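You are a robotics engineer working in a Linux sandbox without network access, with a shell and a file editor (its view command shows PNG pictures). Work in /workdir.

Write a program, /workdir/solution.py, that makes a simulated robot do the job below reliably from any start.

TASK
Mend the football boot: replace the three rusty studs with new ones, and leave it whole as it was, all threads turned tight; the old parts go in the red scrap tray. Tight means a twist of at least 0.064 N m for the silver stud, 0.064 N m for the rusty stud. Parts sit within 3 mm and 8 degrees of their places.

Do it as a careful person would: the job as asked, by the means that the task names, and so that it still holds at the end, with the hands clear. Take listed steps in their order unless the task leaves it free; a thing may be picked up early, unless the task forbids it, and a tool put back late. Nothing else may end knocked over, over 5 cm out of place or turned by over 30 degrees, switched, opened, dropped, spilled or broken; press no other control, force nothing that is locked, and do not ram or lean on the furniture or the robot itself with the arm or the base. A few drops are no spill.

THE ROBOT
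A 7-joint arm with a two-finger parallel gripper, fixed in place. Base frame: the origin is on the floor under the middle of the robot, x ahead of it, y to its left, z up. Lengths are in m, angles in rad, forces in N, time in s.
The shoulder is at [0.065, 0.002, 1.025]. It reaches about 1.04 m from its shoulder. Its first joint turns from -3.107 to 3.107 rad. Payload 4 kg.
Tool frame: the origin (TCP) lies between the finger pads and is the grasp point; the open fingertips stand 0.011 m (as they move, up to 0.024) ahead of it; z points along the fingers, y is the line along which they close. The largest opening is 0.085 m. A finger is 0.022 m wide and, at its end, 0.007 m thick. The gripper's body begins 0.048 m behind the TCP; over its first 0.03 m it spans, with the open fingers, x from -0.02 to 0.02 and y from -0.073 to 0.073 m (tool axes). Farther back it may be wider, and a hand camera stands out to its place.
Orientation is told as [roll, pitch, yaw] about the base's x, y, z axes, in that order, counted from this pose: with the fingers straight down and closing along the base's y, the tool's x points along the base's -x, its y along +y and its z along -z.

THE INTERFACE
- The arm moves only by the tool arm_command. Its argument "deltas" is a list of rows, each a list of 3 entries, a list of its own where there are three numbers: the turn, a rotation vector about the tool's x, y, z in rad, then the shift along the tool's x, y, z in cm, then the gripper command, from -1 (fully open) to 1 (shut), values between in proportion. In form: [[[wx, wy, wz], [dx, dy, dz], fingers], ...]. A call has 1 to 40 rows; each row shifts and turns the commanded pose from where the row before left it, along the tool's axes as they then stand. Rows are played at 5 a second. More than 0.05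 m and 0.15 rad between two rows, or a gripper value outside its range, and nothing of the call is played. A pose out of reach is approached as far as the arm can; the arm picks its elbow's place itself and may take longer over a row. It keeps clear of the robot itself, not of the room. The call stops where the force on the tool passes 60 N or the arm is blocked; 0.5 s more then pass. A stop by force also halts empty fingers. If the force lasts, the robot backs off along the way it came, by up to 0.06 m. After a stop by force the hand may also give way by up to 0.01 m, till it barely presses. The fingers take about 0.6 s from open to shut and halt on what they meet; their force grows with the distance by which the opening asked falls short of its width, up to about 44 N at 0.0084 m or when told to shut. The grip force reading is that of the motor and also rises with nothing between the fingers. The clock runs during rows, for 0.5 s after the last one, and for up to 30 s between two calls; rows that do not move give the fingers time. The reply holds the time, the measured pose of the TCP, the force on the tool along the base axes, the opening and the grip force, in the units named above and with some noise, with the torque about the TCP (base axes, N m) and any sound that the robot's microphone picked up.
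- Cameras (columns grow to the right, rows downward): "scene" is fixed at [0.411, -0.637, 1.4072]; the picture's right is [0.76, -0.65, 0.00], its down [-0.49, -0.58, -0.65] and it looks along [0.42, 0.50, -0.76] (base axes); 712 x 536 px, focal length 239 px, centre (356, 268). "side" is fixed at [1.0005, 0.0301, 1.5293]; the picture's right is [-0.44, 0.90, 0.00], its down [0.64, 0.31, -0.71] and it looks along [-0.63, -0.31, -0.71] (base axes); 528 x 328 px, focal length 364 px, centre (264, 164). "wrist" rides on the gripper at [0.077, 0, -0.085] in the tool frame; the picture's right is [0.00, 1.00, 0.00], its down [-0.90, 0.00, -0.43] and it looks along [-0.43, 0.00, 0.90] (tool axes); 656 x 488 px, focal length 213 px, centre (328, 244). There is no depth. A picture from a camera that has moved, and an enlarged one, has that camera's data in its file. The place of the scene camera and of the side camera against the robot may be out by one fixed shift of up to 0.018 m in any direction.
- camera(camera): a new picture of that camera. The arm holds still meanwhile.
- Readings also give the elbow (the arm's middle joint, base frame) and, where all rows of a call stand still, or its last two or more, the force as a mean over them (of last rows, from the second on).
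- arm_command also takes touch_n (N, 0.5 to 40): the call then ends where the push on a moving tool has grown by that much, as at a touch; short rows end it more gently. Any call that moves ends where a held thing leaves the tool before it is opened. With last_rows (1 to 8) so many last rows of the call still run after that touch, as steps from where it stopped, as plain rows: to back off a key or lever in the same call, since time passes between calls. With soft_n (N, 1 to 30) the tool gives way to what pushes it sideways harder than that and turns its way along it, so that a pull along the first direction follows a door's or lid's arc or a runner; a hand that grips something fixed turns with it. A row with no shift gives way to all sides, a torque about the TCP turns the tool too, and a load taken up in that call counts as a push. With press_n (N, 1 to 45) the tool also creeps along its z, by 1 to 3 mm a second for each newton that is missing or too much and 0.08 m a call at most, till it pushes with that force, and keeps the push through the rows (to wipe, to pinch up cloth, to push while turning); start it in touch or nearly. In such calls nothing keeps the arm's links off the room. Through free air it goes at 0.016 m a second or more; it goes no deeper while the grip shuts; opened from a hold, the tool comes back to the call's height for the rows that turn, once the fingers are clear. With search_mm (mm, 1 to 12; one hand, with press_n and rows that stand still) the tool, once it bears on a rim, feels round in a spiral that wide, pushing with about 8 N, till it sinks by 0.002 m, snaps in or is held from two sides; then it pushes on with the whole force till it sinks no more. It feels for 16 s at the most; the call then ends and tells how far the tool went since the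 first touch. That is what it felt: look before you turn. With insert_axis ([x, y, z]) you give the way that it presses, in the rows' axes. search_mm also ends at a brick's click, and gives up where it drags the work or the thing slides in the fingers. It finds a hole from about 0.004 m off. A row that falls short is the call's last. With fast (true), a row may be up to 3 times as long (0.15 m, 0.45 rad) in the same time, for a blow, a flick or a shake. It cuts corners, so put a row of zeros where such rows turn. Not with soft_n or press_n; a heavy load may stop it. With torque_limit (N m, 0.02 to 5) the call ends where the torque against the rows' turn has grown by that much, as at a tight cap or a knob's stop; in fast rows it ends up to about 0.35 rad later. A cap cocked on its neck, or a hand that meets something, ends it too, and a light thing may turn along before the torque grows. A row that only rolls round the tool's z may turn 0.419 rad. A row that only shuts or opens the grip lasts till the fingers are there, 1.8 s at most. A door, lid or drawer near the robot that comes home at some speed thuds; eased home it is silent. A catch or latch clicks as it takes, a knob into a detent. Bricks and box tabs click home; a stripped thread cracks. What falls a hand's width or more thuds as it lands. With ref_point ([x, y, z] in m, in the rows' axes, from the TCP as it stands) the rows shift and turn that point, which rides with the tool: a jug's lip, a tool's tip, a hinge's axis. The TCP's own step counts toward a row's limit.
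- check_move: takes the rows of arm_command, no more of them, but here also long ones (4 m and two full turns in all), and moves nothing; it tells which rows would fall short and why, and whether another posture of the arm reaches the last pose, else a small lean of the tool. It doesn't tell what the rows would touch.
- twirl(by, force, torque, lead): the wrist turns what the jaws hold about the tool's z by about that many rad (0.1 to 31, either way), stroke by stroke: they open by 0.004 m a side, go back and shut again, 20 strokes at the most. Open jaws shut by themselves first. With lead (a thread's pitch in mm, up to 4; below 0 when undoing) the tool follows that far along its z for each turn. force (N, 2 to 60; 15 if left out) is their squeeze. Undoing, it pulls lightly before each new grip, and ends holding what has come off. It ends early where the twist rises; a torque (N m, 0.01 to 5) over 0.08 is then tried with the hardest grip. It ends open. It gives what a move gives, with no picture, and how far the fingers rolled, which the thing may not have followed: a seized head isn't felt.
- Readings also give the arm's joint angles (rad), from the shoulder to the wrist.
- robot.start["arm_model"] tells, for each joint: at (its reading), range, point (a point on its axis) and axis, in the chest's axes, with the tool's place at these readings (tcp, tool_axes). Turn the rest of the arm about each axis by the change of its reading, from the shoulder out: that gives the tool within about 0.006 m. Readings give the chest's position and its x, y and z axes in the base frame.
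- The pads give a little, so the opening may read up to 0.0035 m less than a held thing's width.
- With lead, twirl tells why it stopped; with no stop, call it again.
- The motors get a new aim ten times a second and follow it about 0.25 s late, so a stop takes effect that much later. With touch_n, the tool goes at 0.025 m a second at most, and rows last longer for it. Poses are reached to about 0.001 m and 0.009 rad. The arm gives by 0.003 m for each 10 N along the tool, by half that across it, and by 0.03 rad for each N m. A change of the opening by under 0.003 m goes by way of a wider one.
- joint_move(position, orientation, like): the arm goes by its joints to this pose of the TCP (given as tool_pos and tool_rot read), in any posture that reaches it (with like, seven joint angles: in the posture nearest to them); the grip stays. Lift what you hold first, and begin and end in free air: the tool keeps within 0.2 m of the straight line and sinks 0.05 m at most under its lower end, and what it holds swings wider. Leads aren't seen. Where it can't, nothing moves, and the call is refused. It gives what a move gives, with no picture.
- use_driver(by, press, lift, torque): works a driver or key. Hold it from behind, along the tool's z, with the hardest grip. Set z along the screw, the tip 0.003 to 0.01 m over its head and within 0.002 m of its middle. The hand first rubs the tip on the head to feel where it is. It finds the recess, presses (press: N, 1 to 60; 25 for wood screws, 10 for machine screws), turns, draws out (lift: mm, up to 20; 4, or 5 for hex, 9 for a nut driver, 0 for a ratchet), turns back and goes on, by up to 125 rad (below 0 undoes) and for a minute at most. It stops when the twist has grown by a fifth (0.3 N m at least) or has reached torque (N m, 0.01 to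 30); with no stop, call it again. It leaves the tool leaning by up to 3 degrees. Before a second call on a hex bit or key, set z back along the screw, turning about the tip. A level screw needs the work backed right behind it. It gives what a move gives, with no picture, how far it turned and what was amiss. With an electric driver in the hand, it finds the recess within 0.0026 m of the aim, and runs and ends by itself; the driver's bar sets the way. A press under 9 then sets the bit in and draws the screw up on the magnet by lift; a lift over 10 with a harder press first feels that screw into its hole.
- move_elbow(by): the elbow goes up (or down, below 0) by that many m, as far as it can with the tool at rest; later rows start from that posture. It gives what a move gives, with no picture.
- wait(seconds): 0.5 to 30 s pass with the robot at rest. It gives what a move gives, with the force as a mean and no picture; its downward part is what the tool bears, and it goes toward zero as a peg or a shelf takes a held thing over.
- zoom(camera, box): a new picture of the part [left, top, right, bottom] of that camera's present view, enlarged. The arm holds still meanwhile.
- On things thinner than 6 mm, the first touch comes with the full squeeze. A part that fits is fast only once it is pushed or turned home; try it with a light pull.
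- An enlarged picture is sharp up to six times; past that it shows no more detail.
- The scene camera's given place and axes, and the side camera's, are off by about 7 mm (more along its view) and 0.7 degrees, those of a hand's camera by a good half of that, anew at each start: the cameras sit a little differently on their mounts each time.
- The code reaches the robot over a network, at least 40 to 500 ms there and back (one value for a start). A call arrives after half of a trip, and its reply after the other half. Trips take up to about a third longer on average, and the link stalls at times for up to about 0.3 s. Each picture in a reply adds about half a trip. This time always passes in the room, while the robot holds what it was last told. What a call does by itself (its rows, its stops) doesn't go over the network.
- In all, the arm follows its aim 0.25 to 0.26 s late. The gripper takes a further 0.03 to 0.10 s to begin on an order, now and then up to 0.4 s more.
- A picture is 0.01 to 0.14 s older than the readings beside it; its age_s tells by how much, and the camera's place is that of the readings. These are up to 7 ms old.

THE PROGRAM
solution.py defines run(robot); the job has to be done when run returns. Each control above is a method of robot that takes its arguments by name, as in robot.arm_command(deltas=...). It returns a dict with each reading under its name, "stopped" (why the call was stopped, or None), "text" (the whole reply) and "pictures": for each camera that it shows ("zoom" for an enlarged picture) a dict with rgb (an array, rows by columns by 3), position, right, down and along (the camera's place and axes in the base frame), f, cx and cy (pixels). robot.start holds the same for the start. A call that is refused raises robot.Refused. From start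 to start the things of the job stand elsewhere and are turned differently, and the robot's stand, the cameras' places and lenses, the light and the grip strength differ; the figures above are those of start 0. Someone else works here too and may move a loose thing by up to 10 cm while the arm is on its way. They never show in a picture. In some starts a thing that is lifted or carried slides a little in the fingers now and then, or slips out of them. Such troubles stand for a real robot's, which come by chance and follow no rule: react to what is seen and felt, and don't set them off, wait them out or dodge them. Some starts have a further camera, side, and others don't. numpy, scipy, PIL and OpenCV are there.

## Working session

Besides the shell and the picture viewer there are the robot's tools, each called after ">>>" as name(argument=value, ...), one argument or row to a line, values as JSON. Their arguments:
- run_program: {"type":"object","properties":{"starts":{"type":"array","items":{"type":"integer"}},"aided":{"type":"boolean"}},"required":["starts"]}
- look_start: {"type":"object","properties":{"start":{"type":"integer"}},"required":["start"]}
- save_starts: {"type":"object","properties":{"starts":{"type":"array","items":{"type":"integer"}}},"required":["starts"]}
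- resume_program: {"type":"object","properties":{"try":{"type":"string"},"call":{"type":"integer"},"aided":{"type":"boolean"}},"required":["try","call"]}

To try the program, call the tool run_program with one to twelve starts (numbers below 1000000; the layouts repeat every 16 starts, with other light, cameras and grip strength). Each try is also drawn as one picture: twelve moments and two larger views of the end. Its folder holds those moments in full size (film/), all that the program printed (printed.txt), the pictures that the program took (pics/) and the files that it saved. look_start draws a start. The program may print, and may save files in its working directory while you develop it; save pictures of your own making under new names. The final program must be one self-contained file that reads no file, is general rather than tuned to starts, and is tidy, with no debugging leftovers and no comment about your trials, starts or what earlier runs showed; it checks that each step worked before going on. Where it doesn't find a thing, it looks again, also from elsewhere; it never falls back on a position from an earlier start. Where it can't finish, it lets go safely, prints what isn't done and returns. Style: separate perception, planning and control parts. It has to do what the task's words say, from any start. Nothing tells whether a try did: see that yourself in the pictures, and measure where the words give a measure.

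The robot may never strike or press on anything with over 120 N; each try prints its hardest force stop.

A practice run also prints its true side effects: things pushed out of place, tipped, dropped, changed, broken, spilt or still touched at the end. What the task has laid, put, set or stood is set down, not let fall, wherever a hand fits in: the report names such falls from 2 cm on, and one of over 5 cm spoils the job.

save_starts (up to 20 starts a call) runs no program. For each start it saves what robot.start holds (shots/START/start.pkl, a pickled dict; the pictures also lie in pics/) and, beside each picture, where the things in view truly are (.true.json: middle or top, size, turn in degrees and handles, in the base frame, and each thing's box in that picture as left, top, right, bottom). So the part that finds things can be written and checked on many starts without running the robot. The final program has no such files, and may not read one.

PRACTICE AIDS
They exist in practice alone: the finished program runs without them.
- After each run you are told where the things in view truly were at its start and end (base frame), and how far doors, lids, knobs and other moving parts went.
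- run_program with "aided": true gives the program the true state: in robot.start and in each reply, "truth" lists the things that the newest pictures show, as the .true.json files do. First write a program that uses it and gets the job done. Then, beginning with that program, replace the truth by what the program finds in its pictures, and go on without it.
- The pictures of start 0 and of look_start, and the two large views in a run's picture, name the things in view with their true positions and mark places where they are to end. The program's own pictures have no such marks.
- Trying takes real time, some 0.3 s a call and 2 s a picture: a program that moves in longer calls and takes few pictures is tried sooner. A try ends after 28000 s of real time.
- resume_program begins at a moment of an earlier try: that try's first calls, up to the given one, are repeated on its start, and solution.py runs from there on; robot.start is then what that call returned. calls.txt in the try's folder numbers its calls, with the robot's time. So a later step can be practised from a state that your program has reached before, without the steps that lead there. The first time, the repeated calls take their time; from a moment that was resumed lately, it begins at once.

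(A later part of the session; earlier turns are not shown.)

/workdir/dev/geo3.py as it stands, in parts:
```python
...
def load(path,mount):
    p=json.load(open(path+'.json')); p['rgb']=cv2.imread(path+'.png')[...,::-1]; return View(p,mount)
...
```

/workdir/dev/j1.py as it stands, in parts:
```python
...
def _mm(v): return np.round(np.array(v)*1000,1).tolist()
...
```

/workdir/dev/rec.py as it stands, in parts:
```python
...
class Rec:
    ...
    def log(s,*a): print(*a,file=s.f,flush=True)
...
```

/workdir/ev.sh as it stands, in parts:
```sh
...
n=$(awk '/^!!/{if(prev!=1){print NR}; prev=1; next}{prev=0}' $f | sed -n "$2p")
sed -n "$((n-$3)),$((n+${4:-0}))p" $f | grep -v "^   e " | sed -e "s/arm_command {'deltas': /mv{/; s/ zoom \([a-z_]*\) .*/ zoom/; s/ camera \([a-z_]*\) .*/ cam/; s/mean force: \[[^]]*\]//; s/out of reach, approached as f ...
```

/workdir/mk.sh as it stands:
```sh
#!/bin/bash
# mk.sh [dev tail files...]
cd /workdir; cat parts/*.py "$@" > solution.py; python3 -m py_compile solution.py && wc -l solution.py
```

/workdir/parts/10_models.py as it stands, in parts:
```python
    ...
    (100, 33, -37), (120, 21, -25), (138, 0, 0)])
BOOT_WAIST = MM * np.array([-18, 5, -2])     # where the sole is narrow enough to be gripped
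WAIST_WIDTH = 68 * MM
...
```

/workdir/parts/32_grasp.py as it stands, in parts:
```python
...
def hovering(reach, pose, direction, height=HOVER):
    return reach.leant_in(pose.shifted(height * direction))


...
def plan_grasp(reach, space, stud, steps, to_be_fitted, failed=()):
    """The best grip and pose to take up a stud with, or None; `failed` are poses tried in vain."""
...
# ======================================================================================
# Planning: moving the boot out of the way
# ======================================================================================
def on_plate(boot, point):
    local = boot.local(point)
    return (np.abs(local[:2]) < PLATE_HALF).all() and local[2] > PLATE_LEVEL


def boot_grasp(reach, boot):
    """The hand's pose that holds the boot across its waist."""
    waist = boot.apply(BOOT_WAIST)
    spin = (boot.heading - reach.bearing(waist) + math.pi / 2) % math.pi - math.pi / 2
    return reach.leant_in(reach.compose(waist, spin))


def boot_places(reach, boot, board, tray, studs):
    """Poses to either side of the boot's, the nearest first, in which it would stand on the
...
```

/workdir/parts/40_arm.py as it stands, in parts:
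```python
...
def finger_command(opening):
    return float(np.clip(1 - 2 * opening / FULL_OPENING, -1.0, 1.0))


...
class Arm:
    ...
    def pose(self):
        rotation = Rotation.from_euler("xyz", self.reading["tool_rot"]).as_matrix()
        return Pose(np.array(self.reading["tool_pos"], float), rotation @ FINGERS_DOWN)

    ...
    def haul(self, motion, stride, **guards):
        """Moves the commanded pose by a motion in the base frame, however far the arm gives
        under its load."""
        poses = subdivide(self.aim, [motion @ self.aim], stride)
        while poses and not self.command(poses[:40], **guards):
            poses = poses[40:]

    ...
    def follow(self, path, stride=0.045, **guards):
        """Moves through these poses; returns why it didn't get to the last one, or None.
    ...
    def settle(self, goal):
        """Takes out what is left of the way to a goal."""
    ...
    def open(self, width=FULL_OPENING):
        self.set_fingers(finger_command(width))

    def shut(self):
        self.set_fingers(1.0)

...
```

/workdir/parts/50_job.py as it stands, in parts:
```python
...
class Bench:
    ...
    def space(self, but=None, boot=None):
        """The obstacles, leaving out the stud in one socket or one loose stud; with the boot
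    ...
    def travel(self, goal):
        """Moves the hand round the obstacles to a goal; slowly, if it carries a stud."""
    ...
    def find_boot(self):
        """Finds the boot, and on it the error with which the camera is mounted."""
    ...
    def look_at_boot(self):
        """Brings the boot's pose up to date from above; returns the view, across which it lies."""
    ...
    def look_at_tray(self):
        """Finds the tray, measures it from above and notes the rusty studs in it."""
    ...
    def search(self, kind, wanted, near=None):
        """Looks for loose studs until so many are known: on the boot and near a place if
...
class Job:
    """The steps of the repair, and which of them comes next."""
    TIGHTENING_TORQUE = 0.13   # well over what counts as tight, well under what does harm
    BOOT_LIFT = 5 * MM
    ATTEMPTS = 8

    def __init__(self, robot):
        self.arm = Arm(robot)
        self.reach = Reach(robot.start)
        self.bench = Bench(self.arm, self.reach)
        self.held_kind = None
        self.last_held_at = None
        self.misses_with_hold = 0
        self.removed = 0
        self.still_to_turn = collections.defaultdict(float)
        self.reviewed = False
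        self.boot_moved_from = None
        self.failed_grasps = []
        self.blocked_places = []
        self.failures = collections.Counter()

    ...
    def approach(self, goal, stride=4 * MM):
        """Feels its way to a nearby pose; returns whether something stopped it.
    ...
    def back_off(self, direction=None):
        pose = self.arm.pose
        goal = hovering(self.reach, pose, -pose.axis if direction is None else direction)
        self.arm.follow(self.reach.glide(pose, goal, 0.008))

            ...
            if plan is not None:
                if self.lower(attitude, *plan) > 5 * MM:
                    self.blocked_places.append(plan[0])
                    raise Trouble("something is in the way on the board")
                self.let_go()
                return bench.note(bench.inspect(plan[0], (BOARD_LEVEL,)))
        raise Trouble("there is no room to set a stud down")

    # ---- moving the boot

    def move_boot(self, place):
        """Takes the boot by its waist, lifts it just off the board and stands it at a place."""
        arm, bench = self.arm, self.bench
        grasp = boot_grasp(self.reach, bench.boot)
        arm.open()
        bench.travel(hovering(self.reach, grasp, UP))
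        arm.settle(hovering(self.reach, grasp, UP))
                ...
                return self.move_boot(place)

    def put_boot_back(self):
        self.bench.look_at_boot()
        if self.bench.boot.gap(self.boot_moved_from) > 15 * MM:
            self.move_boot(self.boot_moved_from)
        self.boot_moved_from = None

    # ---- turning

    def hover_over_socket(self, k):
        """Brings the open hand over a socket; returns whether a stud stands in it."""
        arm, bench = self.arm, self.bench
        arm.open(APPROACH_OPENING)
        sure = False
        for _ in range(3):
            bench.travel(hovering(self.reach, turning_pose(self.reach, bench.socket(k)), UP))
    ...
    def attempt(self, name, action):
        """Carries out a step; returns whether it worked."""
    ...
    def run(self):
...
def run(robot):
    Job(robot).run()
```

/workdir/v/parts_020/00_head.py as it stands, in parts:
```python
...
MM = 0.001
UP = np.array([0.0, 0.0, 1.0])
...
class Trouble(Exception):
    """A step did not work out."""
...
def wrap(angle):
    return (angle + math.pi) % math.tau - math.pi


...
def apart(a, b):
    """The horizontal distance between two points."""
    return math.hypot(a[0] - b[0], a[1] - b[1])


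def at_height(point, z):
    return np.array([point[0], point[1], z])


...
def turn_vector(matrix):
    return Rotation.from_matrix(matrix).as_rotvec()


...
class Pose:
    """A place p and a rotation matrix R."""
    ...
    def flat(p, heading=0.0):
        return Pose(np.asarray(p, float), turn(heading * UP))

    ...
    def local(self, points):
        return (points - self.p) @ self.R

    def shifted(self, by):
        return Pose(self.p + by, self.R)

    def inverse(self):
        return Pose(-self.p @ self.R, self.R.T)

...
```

```bash
cd /workdir && f(){ sed -e "s/arm_command {'deltas': /mv{/; s/mean force: \[[^]]*\]//; s/ q \[[^]]*\]//; s/; the commanded pose.*//; s/, / /g" | grep -v "^   e\|zoom\|^TRUTH\|look_at" | cut -c1-190; }; sed -n '/PLACES/,/^BACK/p' runs/022_start46/log.txt | f; echo; sed -n '/PLACES/,/^AT/p' runs/022_start10/log.txt | f | tail -12
```

```text
PLACES [[-0.0 -45.0 0.0] [0.0 45.0 0.0] [-0.0 -65.0 0.0] [-0.0 -85.0 0.0] [0.0 -100.0 0.0]]
>> move_boot ['']
66 mv{2} t 136.8 [0.5085 -0.3364 0.9714] [-0.002 0.0 2.36] w 0.0852 F [0.5 -0.3 0.1] T [0.01 0.03 0.01] 
67 mv{18} t 141.1 [0.5786 -0.385 0.9118] [0.0 0.002 -2.356] w 0.0852 F [-1.2 -0.2 0.7] T [0.02 -0.06 -0.01] 
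68 mv{1} t 142.0 [0.5787 -0.3833 0.9118] [0.0 0.002 -2.356] w 0.0852 F [-0.3 0.6 0.1] T [0.0 0.03 -0.02] 
69 arm_command {'touch_n': 3.0 'deltas': 9} t 144.4 [0.5783 -0.3834 0.8796] [0.0 0.002 -2.348] w 0.0852 F [0.1 -0.3 0.6] T [0.0 0.03 -0.02] 
70 mv{2} t 145.7 [0.578 -0.3831 0.8801] [-0.002 0.002 -2.348] w 0.0679 F [-3.9 2.6 1.3] T [-0.07 -0.16 -0.02] 
71 mv{2} t 146.8 [0.5782 -0.3829 0.8802] [-0.002 0.002 -2.348] w 0.0679 F [-3.3 1.2 -6.3] T [-0.22 -0.37 0.0] 
72 mv{2} t 147.8 [0.5783 -0.3829 0.8802] [-0.003 0.003 -2.348] w 0.0679 F [-3.2 1.8 -13.8] T [-0.26 -0.29 0.07] 
73 mv{2} t 148.9 [0.5782 -0.3827 0.8804] [-0.007 0.005 -2.349] w 0.0679 F [-0.4 -1.6 -12.7] T [0.02 -0.13 0.03] 
74 mv{2} t 149.9 [0.5781 -0.3822 0.8808] [-0.012 0.007 -2.349] w 0.0679 F [3.1 -0.9 -14.1] T [-0.07 -0.25 -0.19] 
75 mv{2} t 151.0 [0.5781 -0.3818 0.8812] [-0.017 0.005 -2.351] w 0.0679 F [3.6 -2.5 -14.0] T [0.39 0.18 0.05] 
76 mv{2} t 152.1 [0.5775 -0.3811 0.8814] [-0.022 0.005 -2.351] w 0.0679 F [1.2 -0.2 -11.9] T [-0.31 -0.48 -0.02] 
77 mv{2} t 153.2 [0.5768 -0.3805 0.8819] [-0.028 0.005 -2.351] w 0.0679 F [2.4 -0.2 -13.9] T [0.04 -0.16 -0.01] 
78 mv{2} t 154.2 [0.5763 -0.3799 0.8824] [-0.03 0.005 -2.349] w 0.0679 F [5.0 -2.4 -19.4] T [0.15 -0.17 -0.07] 
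79 mv{2} t 155.8 [0.576 -0.3794 0.8829] [-0.037 0.009 -2.351] w 0.0675 F [-0.3 1.5 -0.1] T [0.49 0.43 0.0] stops so far: 1 ; stopped in row 2: the arm was blocked
80 mv{2} t 156.8 [0.576 -0.3794 0.8829] [-0.037 0.007 -2.351] w 0.0675 F [0.4 0.3 -8.9] T [-0.01 -0.1 -0.06] stops so far: 1
81 mv{2} t 157.9 [0.576 -0.3791 0.8831] [-0.04 0.009 -2.353] w 0.0675 F [1.5 -0.5 -16.0] T [-0.17 -0.31 -0.18] stops so far: 1
82 mv{2} t 159.0 [0.5759 -0.3787 0.8838] [-0.045 0.009 -2.354] w 0.0675 F [1.6 0.1 -14.4] T [-0.18 -0.43 -0.16] stops so far: 1
83 arm_command {'touch_n': 15.0 'deltas': 12} t 162.5 [0.5436 -0.3487 0.885] [-0.049 0.01 -2.349] w 0.0675 F [-0.3 0.1 -1.9] T [0.03 -0.05 -0.06] stops so far: 1 ; stopped in row 12: the for
84 mv{5} t 164.1 [0.5437 -0.3487 0.8848] [-0.044 0.009 -2.351] w 0.0673 F [-3.4 2.0 8.0] T [0.06 0.21 -0.09] stops so far: 1
85 mv{2} t 165.8 [0.5437 -0.3486 0.8848] [-0.042 0.009 -2.351] w 0.0851 F [-0.2 -0.1 -0.5] T [-0.01 0.06 0.02]  ; stops so far: 1
86 mv{5} t 167.5 [0.5437 -0.3473 0.9171] [-0.042 0.009 -2.351] w 0.0851 F [-0.8 0.5 -0.1] T [0.0 0.04 -0.02] stops so far: 1
87 mv{18} t 171.9 [0.4731 -0.304 0.9719] [0.0 0.0 2.356] w 0.0851 F [0.7 -0.1 -0.3] T [-0.01 0.02 0.01] stops so far: 1
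  = fit_boot 0.95 n 260 moved [-2.2 -1.3 0.0] 1.48 at [526.1 -359.5 881.4] 0.1s
AT [2.3 -4.2 0.0] 1.481955026773685
>> put_boot_back []
89 mv{3} t 173.8 [0.4698 -0.3069 0.9714] [-0.002 -0.002 2.382] w 0.0851 F [0.2 0.0 0.1] T [0.02 0.01 -0.01] stops so far: 1
  = fit_boot 0.96 n 262 moved [0.0 -0.0 0.0] 0.00 at [526.1 -359.5 881.4] 0.1s
>> move_boot ['']
91 mv{2} t 175.2 [0.4699 -0.3069 0.9714] [0.0 -0.002 2.382] w 0.0851 F [-0.7 0.2 0.2] T [0.02 0.0 0.03]  ; stops so far: 1
92 mv{18} t 179.5 [0.5437 -0.3494 0.9115] [0.002 -0.005 -2.325] w 0.0851 F [0.1 -0.1 1.5] T [0.02 -0.02 -0.01] stops so far: 1
93 mv{1} t 180.4 [0.5424 -0.349 0.911] [0.002 -0.003 -2.325] w 0.0851 F [0.5 -0.6 0.5] T [-0.01 0.0 -0.02] stops so far: 1
94 mv{1} t 181.2 [0.5422 -0.3496 0.9111] [-0.003 0.005 -2.325] w 0.0851 F [0.3 -0.2 -0.4] T [-0.04 -0.01 -0.01] stops so far: 1
95 arm_command {'touch_n': 3.0 'deltas': 9} t 183.7 [0.5418 -0.3498 0.8788] [-0.003 0.003 -2.325] w 0.0851 F [0.3 -0.7 -0.4] T [0.02 -0.01 0.03] stops so far: 1
96 mv{2} t 185.5 [0.5419 -0.3493 0.8801] [0.002 -0.005 -2.324] w 0.0678 F [-0.6 -0.3 3.0] T [-0.08 0.1 -0.08]  ; stops so far: 1
97 mv{2} t 186.7 [0.542 -0.3492 0.8803] [-0.002 -0.003 -2.329] w 0.0678 F [1.1 -0.2 -6.0] T [-0.43 -0.5 -0.29] stops so far: 1
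98 mv{2} t 187.8 [0.542 -0.3489 0.8809] [-0.005 0.002 -2.33] w 0.0676 F [5.4 -0.8 -17.6] T [0.2 -0.05 -0.22] stops so far: 1
99 mv{2} t 188.8 [0.5422 -0.3483 0.8815] [-0.009 0.003 -2.33] w 0.0676 F [5.2 -1.3 -21.1] T [0.26 -0.06 -0.14] stops so far: 1
100 mv{2} t 189.9 [0.5413 -0.3479 0.8815] [-0.014 0.005 -2.33] w 0.0676 F [3.3 1.6 -20.1] T [-0.19 -0.52 -0.1] stops so far: 1
101 mv{2} t 190.9 [0.5404 -0.3474 0.882] [-0.019 0.005 -2.33] w 0.0676 F [2.6 0.6 -21.7] T [0.0 -0.29 -0.09] stops so far: 1
102 mv{2} t 192.0 [0.5401 -0.3472 0.8823] [-0.024 0.005 -2.33] w 0.0676 F [2.9 0.0 -19.3] T [0.15 0.05 0.04] stops so far: 1
103 mv{2} t 193.1 [0.5397 -0.3469 0.8828] [-0.03 0.005 -2.332] w 0.0676 F [3.8 0.8 -22.7] T [-0.13 -0.42 -0.22] stops so far: 1
104 mv{2} t 194.1 [0.5391 -0.3465 0.8832] [-0.035 0.005 -2.332] w 0.0676 F [2.8 0.8 -20.7] T [-0.02 -0.31 -0.11] stops so far: 1
105 mv{2} t 195.7 [0.5389 -0.3463 0.8837] [-0.04 0.009 -2.332] w 0.0676 F [-0.8 2.1 -6.1] T [0.03 -0.12 0.07] stops so far: 2 ; stopped in row 2: the arm was blocked
106 mv{2} t 196.8 [0.5388 -0.3462 0.8837] [-0.04 0.009 -2.332] w 0.0676 F [1.0 0.1 -10.5] T [-0.01 -0.09 -0.03] stops so far: 2
107 mv{2} t 197.8 [0.5388 -0.3458 0.884] [-0.043 0.01 -2.333] w 0.0676 F [1.7 -0.7 -15.6] T [0.27 0.14 0.17] stops so far: 2
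108 mv{2} t 198.9 [0.5387 -0.3453 0.8845] [-0.047 0.012 -2.333] w 0.0669 F [1.5 -0.9 -18.4] T [0.02 -0.22 0.04] stops so far: 2
109 arm_command {'touch_n': 15.0 'deltas': 13} t 200.7 [0.5474 -0.3535 0.8851] [-0.046 0.014 -2.337] w 0.0669 F [3.8 -2.3 -0.8] T [0.29 0.17 0.23] stops so far: 2 ; stopped in row 6: the for
110 mv{5} t 202.3 [0.5472 -0.3525 0.8849] [-0.035 0.011 -2.341] w 0.0667 F [1.2 -0.9 3.9] T [-0.29 -0.16 0.1] stops so far: 2
111 mv{2} t 204.0 [0.5473 -0.3524 0.8849] [-0.031 0.009 -2.34] w 0.0852 F [0.3 0.2 0.7] T [0.02 -0.01 -0.04]  ; stops so far: 2
112 mv{5} t 205.7 [0.5455 -0.3498 0.9176] [-0.038 0.005 -2.341] w 0.0852 F [-0.3 0.5 0.4] T [0.03 0.01 0.02] stops so far: 2
113 mv{18} t 210.0 [0.4744 -0.3088 0.9716] [0.004 -0.005 2.377] w 0.0852 F [0.1 0.1 0.7] T [-0.01 -0.01 0.03] stops so far: 2
  = fit_boot 0.95 n 260 moved [-2.6 -1.8 0.0] 1.30 at [528.8 -364.6 881.4] 0.1s
!! move_boot the boot did not get to its place
!! put_boot_back the boot did not get to its place
BACK [4.0 -43.7 0.0] 2.783144648249581

73 mv{2} t 137.4 [0.5058 -0.4497 0.8834] [-0.036 0.009 -2.364] w 0.0675 F [0.1 2.0 -4.1] T [0.12 -0.1 0.03] stops so far: 1 ; stopped in row 2: the arm was blocked
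74 mv{2} t 138.4 [0.5058 -0.4494 0.8837] [-0.035 0.009 -2.363] w 0.0675 F [3.1 -0.6 -7.3] T [-0.25 -0.27 -0.16] stops so far: 1
75 mv{2} t 139.4 [0.5055 -0.449 0.884] [-0.04 0.01 -2.363] w 0.0675 F [4.8 -1.4 -12.8] T [-0.13 -0.27 -0.13] stops so far: 1
76 mv{2} t 140.4 [0.5049 -0.4484 0.8849] [-0.042 0.012 -2.363] w 0.0675 F [4.8 -1.8 -19.3] T [0.42 -0.01 -0.05] stops so far: 1
77 arm_command {'touch_n': 15.0 'deltas': 12} t 142.4 [0.4915 -0.4359 0.8855] [-0.044 0.013 -2.361] w 0.0674 F [-1.5 2.6 -3.7] T [0.17 0.03 0.12] stops so far: 1 ; stopped in row 7: the forc
78 mv{6} t 144.2 [0.4916 -0.4359 0.8853] [-0.041 0.011 -2.363] w 0.0674 F [-0.9 2.8 3.8] T [0.19 0.16 0.11] stops so far: 1
79 mv{2} t 145.8 [0.4916 -0.4359 0.8854] [-0.039 0.011 -2.363] w 0.0843 F [0.2 -0.3 -0.3] T [-0.02 0.02 -0.02]  ; stops so far: 1
80 mv{5} t 147.5 [0.4924 -0.4373 0.9179] [-0.039 0.011 -2.363] w 0.0843 F [0.8 0.5 -0.1] T [-0.01 0.01 -0.04] stops so far: 1
81 mv{18} t 151.8 [0.4214 -0.3906 0.9711] [0.0 0.007 2.351] w 0.0843 F [0.5 -0.2 -0.1] T [0.0 0.03 0.01] stops so far: 1
  = fit_boot 0.98 n 272 moved [-1.9 -0.7 0.0] 1.25 at [473.2 -446.0 881.5] 0.1s
!! move_boot the boot did not get to its place
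AT [1.5 20.2 0.0] 1.2517743520112892
```

```bash
cd /workdir && cat > dev/m2.py <<'EOF'

# dev test: forces when the boot is dragged by its waist
def _run(r):
    job=Job(r); b=job.bench; arm=job.arm
    b.find_boot(); b.look_at_tray(); b.look_at_boot(); home=b.boot
    def drag(dy,lift,step,stride,dz=0.0):
        g=boot_grasp(job.reach,b.boot).shifted(dz*UP); arm.open(); b.travel(hovering(job.reach,g,UP)); arm.settle(hovering(job.reach,g,UP)); job.approach(g); arm.shut(); g=arm.pose; b0=b.boot
        def show(tag):
            d=g.inverse()@arm.pose; R=b0.R
            r.log('S',tag,'aim',_mm((arm.aim.p-g.p)@R),'at',_mm((arm.pose.p-g.p)@R),'rot',_mm(turn_vector(arm.pose.R@g.R.T)@R),'F',np.round(np.array(arm.reading['wrist_force'])@R,1).tolist(),'T',np.round(np.array(arm.reading['torque'])@R,2).tolist(),'w',arm.opening,(arm.reading['stopped'] or '')[:40])
        show(f'start dy {dy} lift {lift} dz {dz}')
        if lift: arm.haul(Pose.flat(lift*MM*UP),2*MM); show('lift')
        for k in range(round(abs(dy)/step)):
            arm.haul(Pose.flat(math.copysign(step,dy)*MM*b0.R[:,1]),stride*MM); show('drag')
        arm.haul(Pose.flat((g.p-arm.aim.p)*UP),1*MM) if lift else None; show('down')
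        b.boot=b.boot.shifted(at_height(arm.pose.p-g.p,0.0)); arm.open(); show('open'); job.back_off(UP); b.look_at_boot()
        r.log('S MOVED',_mm(b0.local(b.boot.p)),round(math.degrees(wrap(b.boot.heading-b0.heading)),2))
    drag(-60,0,15,3); drag(60,0,60,3); drag(-60,7,15,3); drag(60,7,60,3); drag(-60,0,60,8,-0.012); drag(60,0,15,3,-0.012)
EOF
./mk.sh dev/rec.py dev/j1.py dev/m2.py
```

```text
2279 solution.py
```

>>> run_program(
  starts=[46],
  aided=true,
)

```text
start 46: the program ran to its end; ended at 187 s after 91 calls; force stops 0; side effects: none; picture: runs/023_start46/film.png
truly, at the start (base frame, m): silver stud middle [0.3, -0.564, 0.766], turned -162.0 degrees; silver stud middle [0.425, -0.649, 0.766], turned 90.0 degrees; silver stud middle [0.344, -0.67, 0.766], turned -65.0 degrees; silver stud middle [0.51, -0.472, 0.887], turned -135.0 degrees; silver stud middle [0.614, -0.312, 0.887], turned -135.0 degrees; silver stud middle [0.643, -0.34, 0.887], turned -135.0 degrees; rusty stud middle [0.515, -0.397, 0.887], turned -135.0 degrees; rusty stud middle [0.558, -0.44, 0.887], turned -135.0 degrees; rusty stud middle [0.481, -0.443, 0.887], turned -135.0 degrees; scrap tray top [0.728, -0.198, 0.758], turned -135.0 degrees
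truly, at the end (base frame, m): silver stud middle [0.3, -0.564, 0.766], turned -162.0 degrees; silver stud middle [0.425, -0.649, 0.766], turned 90.0 degrees; silver stud middle [0.344, -0.67, 0.766], turned -65.0 degrees; silver stud middle [0.508, -0.475, 0.887], turned -130.0 degrees; silver stud middle [0.6, -0.307, 0.887], turned -130.0 degrees; silver stud middle [0.63, -0.333, 0.887], turned -130.0 degrees; rusty stud middle [0.508, -0.4, 0.887], turned -130.0 degrees; rusty stud middle [0.554, -0.439, 0.887], turned -130.0 degrees; rusty stud middle [0.478, -0.449, 0.887], turned -130.0 degrees; scrap tray top [0.728, -0.198, 0.758], turned -135.0 degrees; football boot middle [0.554, -0.392, 0.817], turned -130.0 degrees; boot kit board middle [0.548, -0.378, 0.752], turned -135.0 degrees; red scrap tray middle [0.728, -0.198, 0.768], turned -135.0 degrees
```

```bash
cd /workdir && grep "^S " runs/023_start46/log.txt | sed 's/, / /g'
```

```text
S start dy -60 lift 0 dz 0.0 aim [0.5 0.7 0.0] at [0.0 0.0 0.0] rot [0.0 0.0 0.0] F [0.8 0.1 -0.2] T [0.03 -0.03 0.0] w 0.0681 
S drag aim [0.5 -14.3 0.0] at [-0.2 -11.0 -0.5] rot [3.0 2.0 -2.0] F [-0.6 7.0 2.5] T [0.45 0.11 0.0] w 0.0675 
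S drag aim [0.5 -29.3 0.0] at [-0.2 -26.2 -0.8] rot [3.0 2.0 -1.0] F [-2.7 6.7 -0.3] T [0.45 -0.11 -0.04] w 0.0673 
S drag aim [0.5 -44.3 0.0] at [0.2 -40.9 -0.8] rot [-0.0 3.0 1.0] F [-1.0 5.7 0.7] T [0.27 -0.04 -0.16] w 0.0666 
S drag aim [0.5 -59.3 0.0] at [0.8 -55.2 -1.2] rot [-4.0 2.0 3.0] F [-1.0 11.6 -0.1] T [-0.54 -0.07 0.19] w 0.0664 
S down aim [0.5 -59.3 0.0] at [0.8 -55.2 -1.2] rot [-4.0 2.0 3.0] F [-1.0 11.6 -0.1] T [-0.54 -0.07 0.19] w 0.0664 
S open aim [0.5 -59.3 0.0] at [0.6 -55.7 -1.4] rot [-9.0 -1.0 6.0] F [0.7 -0.3 0.3] T [-0.0 -0.01 0.01] w 0.0852 
S MOVED [4.1 -56.1 0.0] 2.95
S start dy 60 lift 0 dz 0.0 aim [-0.2 0.7 -0.5] at [0.0 0.0 0.0] rot [0.0 0.0 0.0] F [1.4 -2.6 2.0] T [-0.17 0.04 -0.1] w 0.0683 
S drag aim [-0.2 60.7 -0.5] at [-0.7 55.4 -0.3] rot [-7.0 1.0 4.0] F [-0.2 -15.5 4.7] T [0.31 -0.0 -0.02] w 0.0676 
S down aim [-0.2 60.7 -0.5] at [-0.7 55.4 -0.3] rot [-7.0 1.0 4.0] F [-0.2 -15.5 4.7] T [0.31 -0.0 -0.02] w 0.0676 
S open aim [-0.2 60.7 -0.5] at [-0.8 55.3 -0.4] rot [-5.0 1.0 4.0] F [0.2 0.1 -0.1] T [-0.0 -0.01 -0.01] w 0.0851 
S MOVED [0.3 55.3 0.0] 0.66
S start dy -60 lift 7 dz 0.0 aim [0.3 0.2 -0.1] at [0.0 0.0 0.0] rot [0.0 0.0 0.0] F [-1.6 -0.9 0.2] T [0.08 -0.01 -0.09] w 0.0681 
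S lift aim [0.3 0.2 6.9] at [-0.1 -0.1 0.2] rot [-6.0 2.0 -1.0] F [-0.7 0.2 -10.6] T [0.66 0.07 -0.11] w 0.0681 
S drag aim [0.3 -14.8 6.9] at [1.0 -12.2 0.7] rot [-8.0 4.0 2.0] F [-0.5 10.0 -12.8] T [-0.53 0.13 0.15] w 0.0676 
S drag aim [0.3 -29.8 6.9] at [1.0 -28.9 1.0] rot [-8.0 2.0 0.0] F [0.7 6.0 -7.8] T [-0.37 -0.3 -0.05] w 0.0676 
S drag aim [0.3 -44.8 6.9] at [0.8 -42.9 1.2] rot [-8.0 2.0 0.0] F [-1.5 5.2 -5.0] T [0.25 0.05 -0.15] w 0.0676 
S drag aim [0.3 -59.8 6.9] at [0.5 -58.0 1.8] rot [-4.0 4.0 2.0] F [-0.4 4.1 -9.3] T [0.24 0.03 0.07] w 0.0671 
S down aim [0.3 -59.8 0.0] at [-0.3 -58.7 2.2] rot [8.0 -2.0 -3.0] F [-1.8 3.7 0.2] T [-0.21 0.18 -0.08] w 0.0671 
S open aim [0.3 -59.8 0.0] at [0.2 -59.3 -0.1] rot [-4.0 2.0 -3.0] F [-0.0 -0.6 -0.4] T [-0.01 0.01 -0.01] w 0.0849 
S MOVED [1.9 -58.3 0.0] 1.43
S start dy 60 lift 7 dz 0.0 aim [0.2 0.6 0.7] at [0.0 0.0 0.0] rot [0.0 0.0 0.0] F [0.1 -0.3 -0.2] T [0.02 0.01 0.01] w 0.0681 
S lift aim [0.2 0.6 7.7] at [-0.2 -0.2 0.4] rot [-5.0 4.0 -2.0] F [0.2 2.1 -13.2] T [-0.04 0.08 0.0] w 0.0681 
S drag aim [0.2 60.6 7.7] at [0.2 55.4 2.4] rot [-1.0 1.0 0.0] F [0.7 -11.4 -8.8] T [0.29 0.05 -0.12] w 0.0674 
S down aim [0.2 60.6 0.0] at [0.2 55.5 2.3] rot [-0.0 -1.0 0.0] F [0.0 -12.6 -0.1] T [-0.32 -0.12 0.06] w 0.0674 
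S open aim [0.2 60.6 0.0] at [0.1 55.6 2.4] rot [2.0 1.0 -0.0] F [-0.8 -0.1 -0.5] T [-0.01 -0.03 -0.02] w 0.0852 
S MOVED [1.3 55.3 0.0] 0.36
S start dy -60 lift 0 dz -0.012 aim [-0.1 0.5 0.4] at [0.0 0.0 0.0] rot [0.0 0.0 0.0] F [1.0 -5.6 1.3] T [0.27 -0.18 -0.07] w 0.068 
S drag aim [-0.1 -59.5 0.4] at [-0.1 -57.5 -1.0] rot [-10.0 -0.0 2.0] F [-1.6 2.9 0.5] T [0.52 0.04 0.02] w 0.0672 
S down aim [-0.1 -59.5 0.4] at [-0.1 -57.5 -1.0] rot [-10.0 -0.0 2.0] F [-1.6 2.9 0.5] T [0.52 0.04 0.02] w 0.0672 
S open aim [-0.1 -59.5 0.4] at [-0.2 -58.0 -0.1] rot [-5.0 2.0 0.0] F [-0.0 -1.2 0.5] T [-0.03 0.0 0.01] w 0.0853 
S MOVED [1.0 -57.6 0.0] 0.25
S start dy 60 lift 0 dz -0.012 aim [-0.6 0.6 0.7] at [0.0 0.0 0.0] rot [0.0 0.0 0.0] F [0.7 -1.3 0.2] T [0.17 0.09 0.11] w 0.0682 
S drag aim [-0.6 15.6 0.7] at [-1.1 10.1 0.0] rot [-0.0 -3.0 -4.0] F [-0.3 -12.0 3.0] T [-0.01 -0.08 -0.33] w 0.0682 
S drag aim [-0.6 30.6 0.7] at [-1.0 25.0 -0.5] rot [-4.0 -1.0 0.0] F [-0.0 -13.1 2.9] T [0.41 -0.07 -0.2] w 0.0677 
S drag aim [-0.6 45.6 0.7] at [-1.7 40.3 -1.0] rot [-6.0 -3.0 -7.0] F [1.3 -14.4 4.5] T [0.41 0.07 -0.13] w 0.0671 
S drag aim [-0.6 60.6 0.7] at [-1.9 54.4 -1.2] rot [-7.0 -3.0 -2.0] F [-0.1 -14.7 1.6] T [0.7 0.07 -0.04] w 0.0671 
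S down aim [-0.6 60.6 0.7] at [-1.9 54.4 -1.2] rot [-7.0 -3.0 -2.0] F [-0.1 -14.7 1.6] T [0.7 0.07 -0.04] w 0.0671 
S open aim [-0.6 60.6 0.7] at [-1.9 54.8 -1.3] rot [-5.0 -5.0 -2.0] F [-0.2 -1.0 0.7] T [0.01 -0.03 0.02] w 0.0848 
S MOVED [0.5 54.9 0.0] -0.93
```

```bash
cd /workdir && cp v/parts_020/40_arm.py parts/40_arm.py && python3 - <<'EOF'
def sub(path, old, new):
    s=open(path).read(); assert s.count(old)==1, (path, old, s.count(old))
    open(path,'w').write(s.replace(old,new))
J='parts/50_job.py'
s=open(J).read()
a=s.index('    # ---- moving the boot'); b=s.index('    # ---- turning')
s=s[:a]+'''    # ---- making room

    def slide_boot(self, place):
        """Takes the boot by its waist and slides it over the board to a place."""
        arm, bench = self.arm, self.bench
        grasp = boot_grasp(self.reach, bench.boot)
        arm.open()
        bench.travel(hovering(self.reach, grasp, UP))
        arm.settle(hovering(self.reach, grasp, UP))
        if self.approach(grasp):
            raise Trouble("the hand touched something on its way to the boot")
        try:
            arm.shut()
            if abs(arm.opening - WAIST_WIDTH) > 10 * MM:
                raise Trouble("the fingers missed the boot")
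            arm.follow([place @ bench.boot.inverse() @ grasp], 4 * MM, touch_n=self.MOST_PUSH)
            bench.boot = bench.boot.shifted(at_height(arm.pose.p - grasp.p, 0.0))
        finally:
            arm.open()
        self.back_off(UP)
        bench.look_at_boot()
        if apart(bench.boot.p, place.p) > self.NEAR_ENOUGH:
            raise Trouble("the boot did not slide to its place")

    def make_room(self, stud):
        """Slides the boot aside, if that lets the hand get at a stud."""
        bench = self.bench
        for place in boot_places(self.reach, bench.boot, bench.board, bench.tray,
                                 [other.middle for other in bench.loose]):
            pose = stud.pose.shifted((place.p - bench.boot.p) * on_plate(bench.boot, stud.middle))
            if plan_grasp(self.reach, bench.space(stud, place), pose, stud.steps, stud.kind == "silver"):
                self.boot_slid_from = self.boot_slid_from or bench.boot
                return self.slide_boot(place)

    def put_boot_back(self):
        self.bench.look_at_boot()
        if apart(self.bench.boot.p, self.boot_slid_from.p) > self.NEAR_ENOUGH:
            self.slide_boot(self.boot_slid_from)
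        self.boot_slid_from = None

'''+s[b:]
s=s.replace('boot_moved_from','boot_slid_from')
open(J,'w').write(s)
sub(J,'''    BOOT_LIFT = 5 * MM
''','''    MOST_PUSH = 35.0           # with which the boot is slid over the board
    NEAR_ENOUGH = 12 * MM      # to where it is to stand
''')
sub('parts/10_models.py','BOOT_WAIST = MM * np.array([-18, 5, -2])     # where','BOOT_WAIST = MM * np.array([-18, 5, -10])    # where')
sub('parts/32_grasp.py','# Planning: moving the boot out of the way','# Planning: sliding the boot out of the way')
sub('dev/j1.py','move_boot','slide_boot')
EOF
cat > dev/m3.py <<'EOF'

# dev test: first slides the boot up to a stud on its far side, so that the stud is blocked
_run3=_run
def _run(r):
    T=[np.array(t['centre']) for t in r.start['truth'] if 'stud' in t['name']]
    if int(open('log.txt').name!='') and BLOCK(r):
        job=Job(r); b=job.bench; b.find_boot(); b.look_at_tray(); b.search('silver',3); b.look_at_boot()
        far=[q for q in (b.boot.local(s.middle) for s in b.loose) if abs(q[0])<0.12 and q[1]>0]
        if far:
            dy=far[0][1]-0.075; r.log('PRESLIDE',_mm(far[0]),dy)
            job.attempt(('pre',),lambda:job.slide_boot(b.boot.shifted((dy+0.005)*b.boot.R[:,1])))
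        job=Job(r); job.arm.reading=r.last; job.arm.aim=job.arm.pose; job.arm.fingers=finger_command(job.arm.opening)
        return job.run()
    _run3(r)
def BLOCK(r):
    import os
    return '106' not in os.getcwd()
EOF
sed -i "s/if int(open('log.txt').name!='') and BLOCK(r):/if BLOCK(r):/; /T=\[np.array/d" dev/m3.py
python3 - <<'EOF'
import json
print(json.load(open('/workdir/runs/020_start106/pics/000_wrist.json')) if __import__('os').path.exists('/workdir/runs/020_start106/pics/000_wrist.json') else sorted(__import__('os').listdir('/workdir/runs/020_start106/pics'))[:6])
EOF
./mk.sh dev/rec.py dev/j1.py dev/m3.py; awk 'length>105{print FILENAME": "FNR}' parts/*.py
```

```text
{'position': [-0.0239, -0.3717, 1.2174], 'right': [0.0023, 1.0, -0.0005], 'down': [0.9028, -0.0018, 0.43], 'along': [0.43, -0.0014, -0.9028], 'f': 212.9, 'cx': 328.0, 'cy': 244.0, 'age_s': 0.026}
2262 solution.py
```

```bash
cd /workdir && python3 - <<'EOF'
s=open('dev/m3.py').read()
s=s[:s.index('def BLOCK')]+'''def BLOCK(r):
    return np.linalg.norm(np.array(r.start['pictures']['wrist']['position'])-[-0.0239,-0.3717,1.2174])>0.01
'''
open('dev/m3.py','w').write(s)
EOF
./mk.sh dev/rec.py dev/j1.py dev/m3.py
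```

```text
2261 solution.py
```

>>> run_program(
  starts=[106,32,48,34],
  aided=true,
)

```text
start 106: the program ran to its end; ended at 1799 s after 441 calls; force stops 0; side effects: none; picture: runs/024_start106/film.png
truly, at the start (base frame, m): silver stud middle [0.291, -0.562, 0.766], turned -62.0 degrees; silver stud middle [0.588, -0.496, 0.766], turned -77.0 degrees; silver stud middle [0.278, -0.498, 0.766], turned -163.0 degrees; silver stud middle [0.439, -0.542, 0.887], turned -135.0 degrees; silver stud middle [0.544, -0.383, 0.887], turned -135.0 degrees; silver stud middle [0.572, -0.411, 0.887], turned -135.0 degrees; rusty stud middle [0.445, -0.467, 0.887], turned -135.0 degrees; rusty stud middle [0.488, -0.511, 0.887], turned -135.0 degrees; rusty stud middle [0.411, -0.514, 0.887], turned -135.0 degrees; scrap tray top [0.658, -0.269, 0.758], turned -135.0 degrees
truly, at the end (base frame, m): silver stud middle [0.439, -0.453, 0.887], turned -31.0 degrees; silver stud middle [0.479, -0.499, 0.887], turned -85.0 degrees; silver stud middle [0.402, -0.498, 0.887], turned -164.0 degrees; silver stud middle [0.429, -0.528, 0.887], turned -136.0 degrees; silver stud middle [0.542, -0.374, 0.887], turned -138.0 degrees; silver stud middle [0.569, -0.404, 0.887], turned -135.0 degrees; rusty stud middle [0.659, -0.27, 0.77], turned -123.0 degrees; rusty stud middle [0.682, -0.245, 0.77], turned -92.0 degrees; rusty stud middle [0.637, -0.291, 0.77], turned -57.0 degrees; scrap tray top [0.658, -0.269, 0.758], turned -135.0 degrees; football boot middle [0.485, -0.452, 0.817], turned -138.0 degrees; boot kit board middle [0.477, -0.449, 0.752], turned -135.0 degrees; red scrap tray middle [0.658, -0.269, 0.768], turned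 -135.0 degrees
fetch: a stud is no longer where it was seen
set in: a move was stopped: stopped in row 13: the held thing left the tool; the commanded pose is now the measured one
The boot is mended.

start 32: the program ran to its end; ended at 1956 s after 485 calls; force stops 0; side effects: none; picture: runs/024_start32/film.png
truly, at the start (base frame, m): silver stud middle [0.374, -0.445, 0.766], turned 108.0 degrees; silver stud middle [0.619, -0.475, 0.766], turned -112.0 degrees; silver stud middle [0.416, -0.664, 0.766], turned 81.0 degrees; silver stud middle [0.474, -0.507, 0.887], turned -135.0 degrees; silver stud middle [0.579, -0.347, 0.887], turned -135.0 degrees; silver stud middle [0.607, -0.375, 0.887], turned -135.0 degrees; rusty stud middle [0.48, -0.432, 0.887], turned -135.0 degrees; rusty stud middle [0.523, -0.475, 0.887], turned -135.0 degrees; rusty stud middle [0.446, -0.479, 0.887], turned -135.0 degrees; scrap tray top [0.693, -0.233, 0.758], turned -135.0 degrees; football boot middle [0.527, -0.428, 0.817], turned -135.0 degrees; red scrap tray middle [0.693, -0.233, 0.768], turned -135.0 degrees
truly, at the end (base frame, m): silver stud middle [0.533, -0.483, 0.887], turned 152.0 degrees; silver stud middle [0.491, -0.438, 0.887], turned -113.0 degrees; silver stud middle [0.456, -0.483, 0.887], turned 93.0 degrees; silver stud middle [0.483, -0.513, 0.887], turned -135.0 degrees; silver stud middle [0.593, -0.357, 0.887], turned -137.0 degrees; silver stud middle [0.621, -0.386, 0.887], turned -137.0 degrees; rusty stud middle [0.694, -0.233, 0.77], turned -150.0 degrees; rusty stud middle [0.717, -0.21, 0.77], turned -92.0 degrees; rusty stud middle [0.672, -0.255, 0.77], turned -81.0 degrees; scrap tray top [0.693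, -0.234, 0.758], turned -135.0 degrees; football boot middle [0.538, -0.435, 0.817], turned -137.0 degrees; boot kit board middle [0.513, -0.414, 0.752], turned -135.0 degrees; red scrap tray middle [0.693, -0.234, 0.768], turned -135.0 degrees
set in: the stud has missed its socket
fetch: a stud lay where the hand could not get at it
The boot is mended.

start 48: the program ran to its end; ended at 1915 s after 507 calls; force stops 0; side effects: none; picture: runs/024_start48/film.png
truly, at the start (base frame, m): silver stud middle [0.374, -0.445, 0.766], turned 108.0 degrees; silver stud middle [0.619, -0.474, 0.766], turned -111.0 degrees; silver stud middle [0.416, -0.664, 0.766], turned 81.0 degrees; silver stud middle [0.474, -0.507, 0.887], turned -135.0 degrees; silver stud middle [0.579, -0.347, 0.887], turned -135.0 degrees; silver stud middle [0.607, -0.375, 0.887], turned -135.0 degrees; rusty stud middle [0.48, -0.432, 0.887], turned -135.0 degrees; rusty stud middle [0.523, -0.475, 0.887], turned -135.0 degrees; rusty stud middle [0.446, -0.479, 0.887], turned -135.0 degrees; scrap tray top [0.693, -0.233, 0.758], turned -135.0 degrees; football boot middle [0.527, -0.428, 0.817], turned -135.0 degrees
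truly, at the end (base frame, m): silver stud middle [0.528, -0.478, 0.887], turned 143.0 degrees; silver stud middle [0.487, -0.433, 0.887], turned -116.0 degrees; silver stud middle [0.451, -0.478, 0.887], turned -1.0 degrees; silver stud middle [0.478, -0.507, 0.887], turned -137.0 degrees; silver stud middle [0.59, -0.353, 0.887], turned -138.0 degrees; silver stud middle [0.617, -0.382, 0.887], turned -138.0 degrees; rusty stud middle [0.695, -0.234, 0.77], turned -149.0 degrees; rusty stud middle [0.716, -0.21, 0.77], turned -90.0 degrees; rusty stud middle [0.67, -0.255, 0.77], turned -84.0 degrees; scrap tray top [0.693, -0.233, 0.758], turned -135.0 degrees; football boot middle [0.534, -0.431, 0.817], turned -138.0 degrees; boot kit board middle [0.513, -0.414, 0.752], turned -135.0 degrees; red scrap tray middle [0.693, -0.233, 0.768], turned -135.0 degrees
fetch: a stud lay where the hand could not get at it
fetch: the stud has slipped out of the fingers
The boot is mended.

start 34: the program ran to its end; ended at 1751 s after 454 calls; force stops 0; side effects: none; picture: runs/024_start34/film.png
truly, at the start (base frame, m): silver stud middle [0.744, 0.089, 0.766], turned -10.0 degrees; silver stud middle [0.64, -0.389, 0.752], turned -88.0 degrees; silver stud middle [0.498, -0.049, 0.766], turned 60.0 degrees; silver stud middle [0.644, -0.073, 0.887], turned -90.0 degrees; silver stud middle [0.605, 0.114, 0.887], turned -90.0 degrees; silver stud middle [0.645, 0.114, 0.887], turned -90.0 degrees; rusty stud middle [0.595, -0.016, 0.887], turned -90.0 degrees; rusty stud middle [0.656, -0.016, 0.887], turned -90.0 degrees; rusty stud middle [0.604, -0.073, 0.887], turned -90.0 degrees; scrap tray top [0.605, 0.275, 0.758], turned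 -90.0 degrees; football boot middle [0.625, 0.02, 0.817], turned -90.0 degrees; boot kit board middle [0.605, 0.02, 0.752], turned -90.0 degrees
truly, at the end (base frame, m): silver stud middle [0.686, -0.016, 0.887], turned -11.0 degrees; silver stud middle [0.625, -0.013, 0.887], turned -74.0 degrees; silver stud middle [0.631, -0.07, 0.887], turned 60.0 degrees; silver stud middle [0.671, -0.072, 0.887], turned -91.0 degrees; silver stud middle [0.642, 0.117, 0.887], turned -93.0 degrees; silver stud middle [0.682, 0.115, 0.887], turned -93.0 degrees; rusty stud middle [0.607, 0.275, 0.77], turned 124.0 degrees; rusty stud middle [0.605, 0.308, 0.77], turned -45.0 degrees; rusty stud middle [0.605, 0.244, 0.77], turned -167.0 degrees; scrap tray top [0.605, 0.276, 0.758], turned -90.0 degrees; football boot middle [0.657, 0.022, 0.817], turned -93.0 degrees; boot kit board middle [0.605, 0.02, 0.752], turned -90.0 degrees; red scrap tray middle [0.605, 0.276, 0.768], turned -90.0 degrees
The boot is mended.
```

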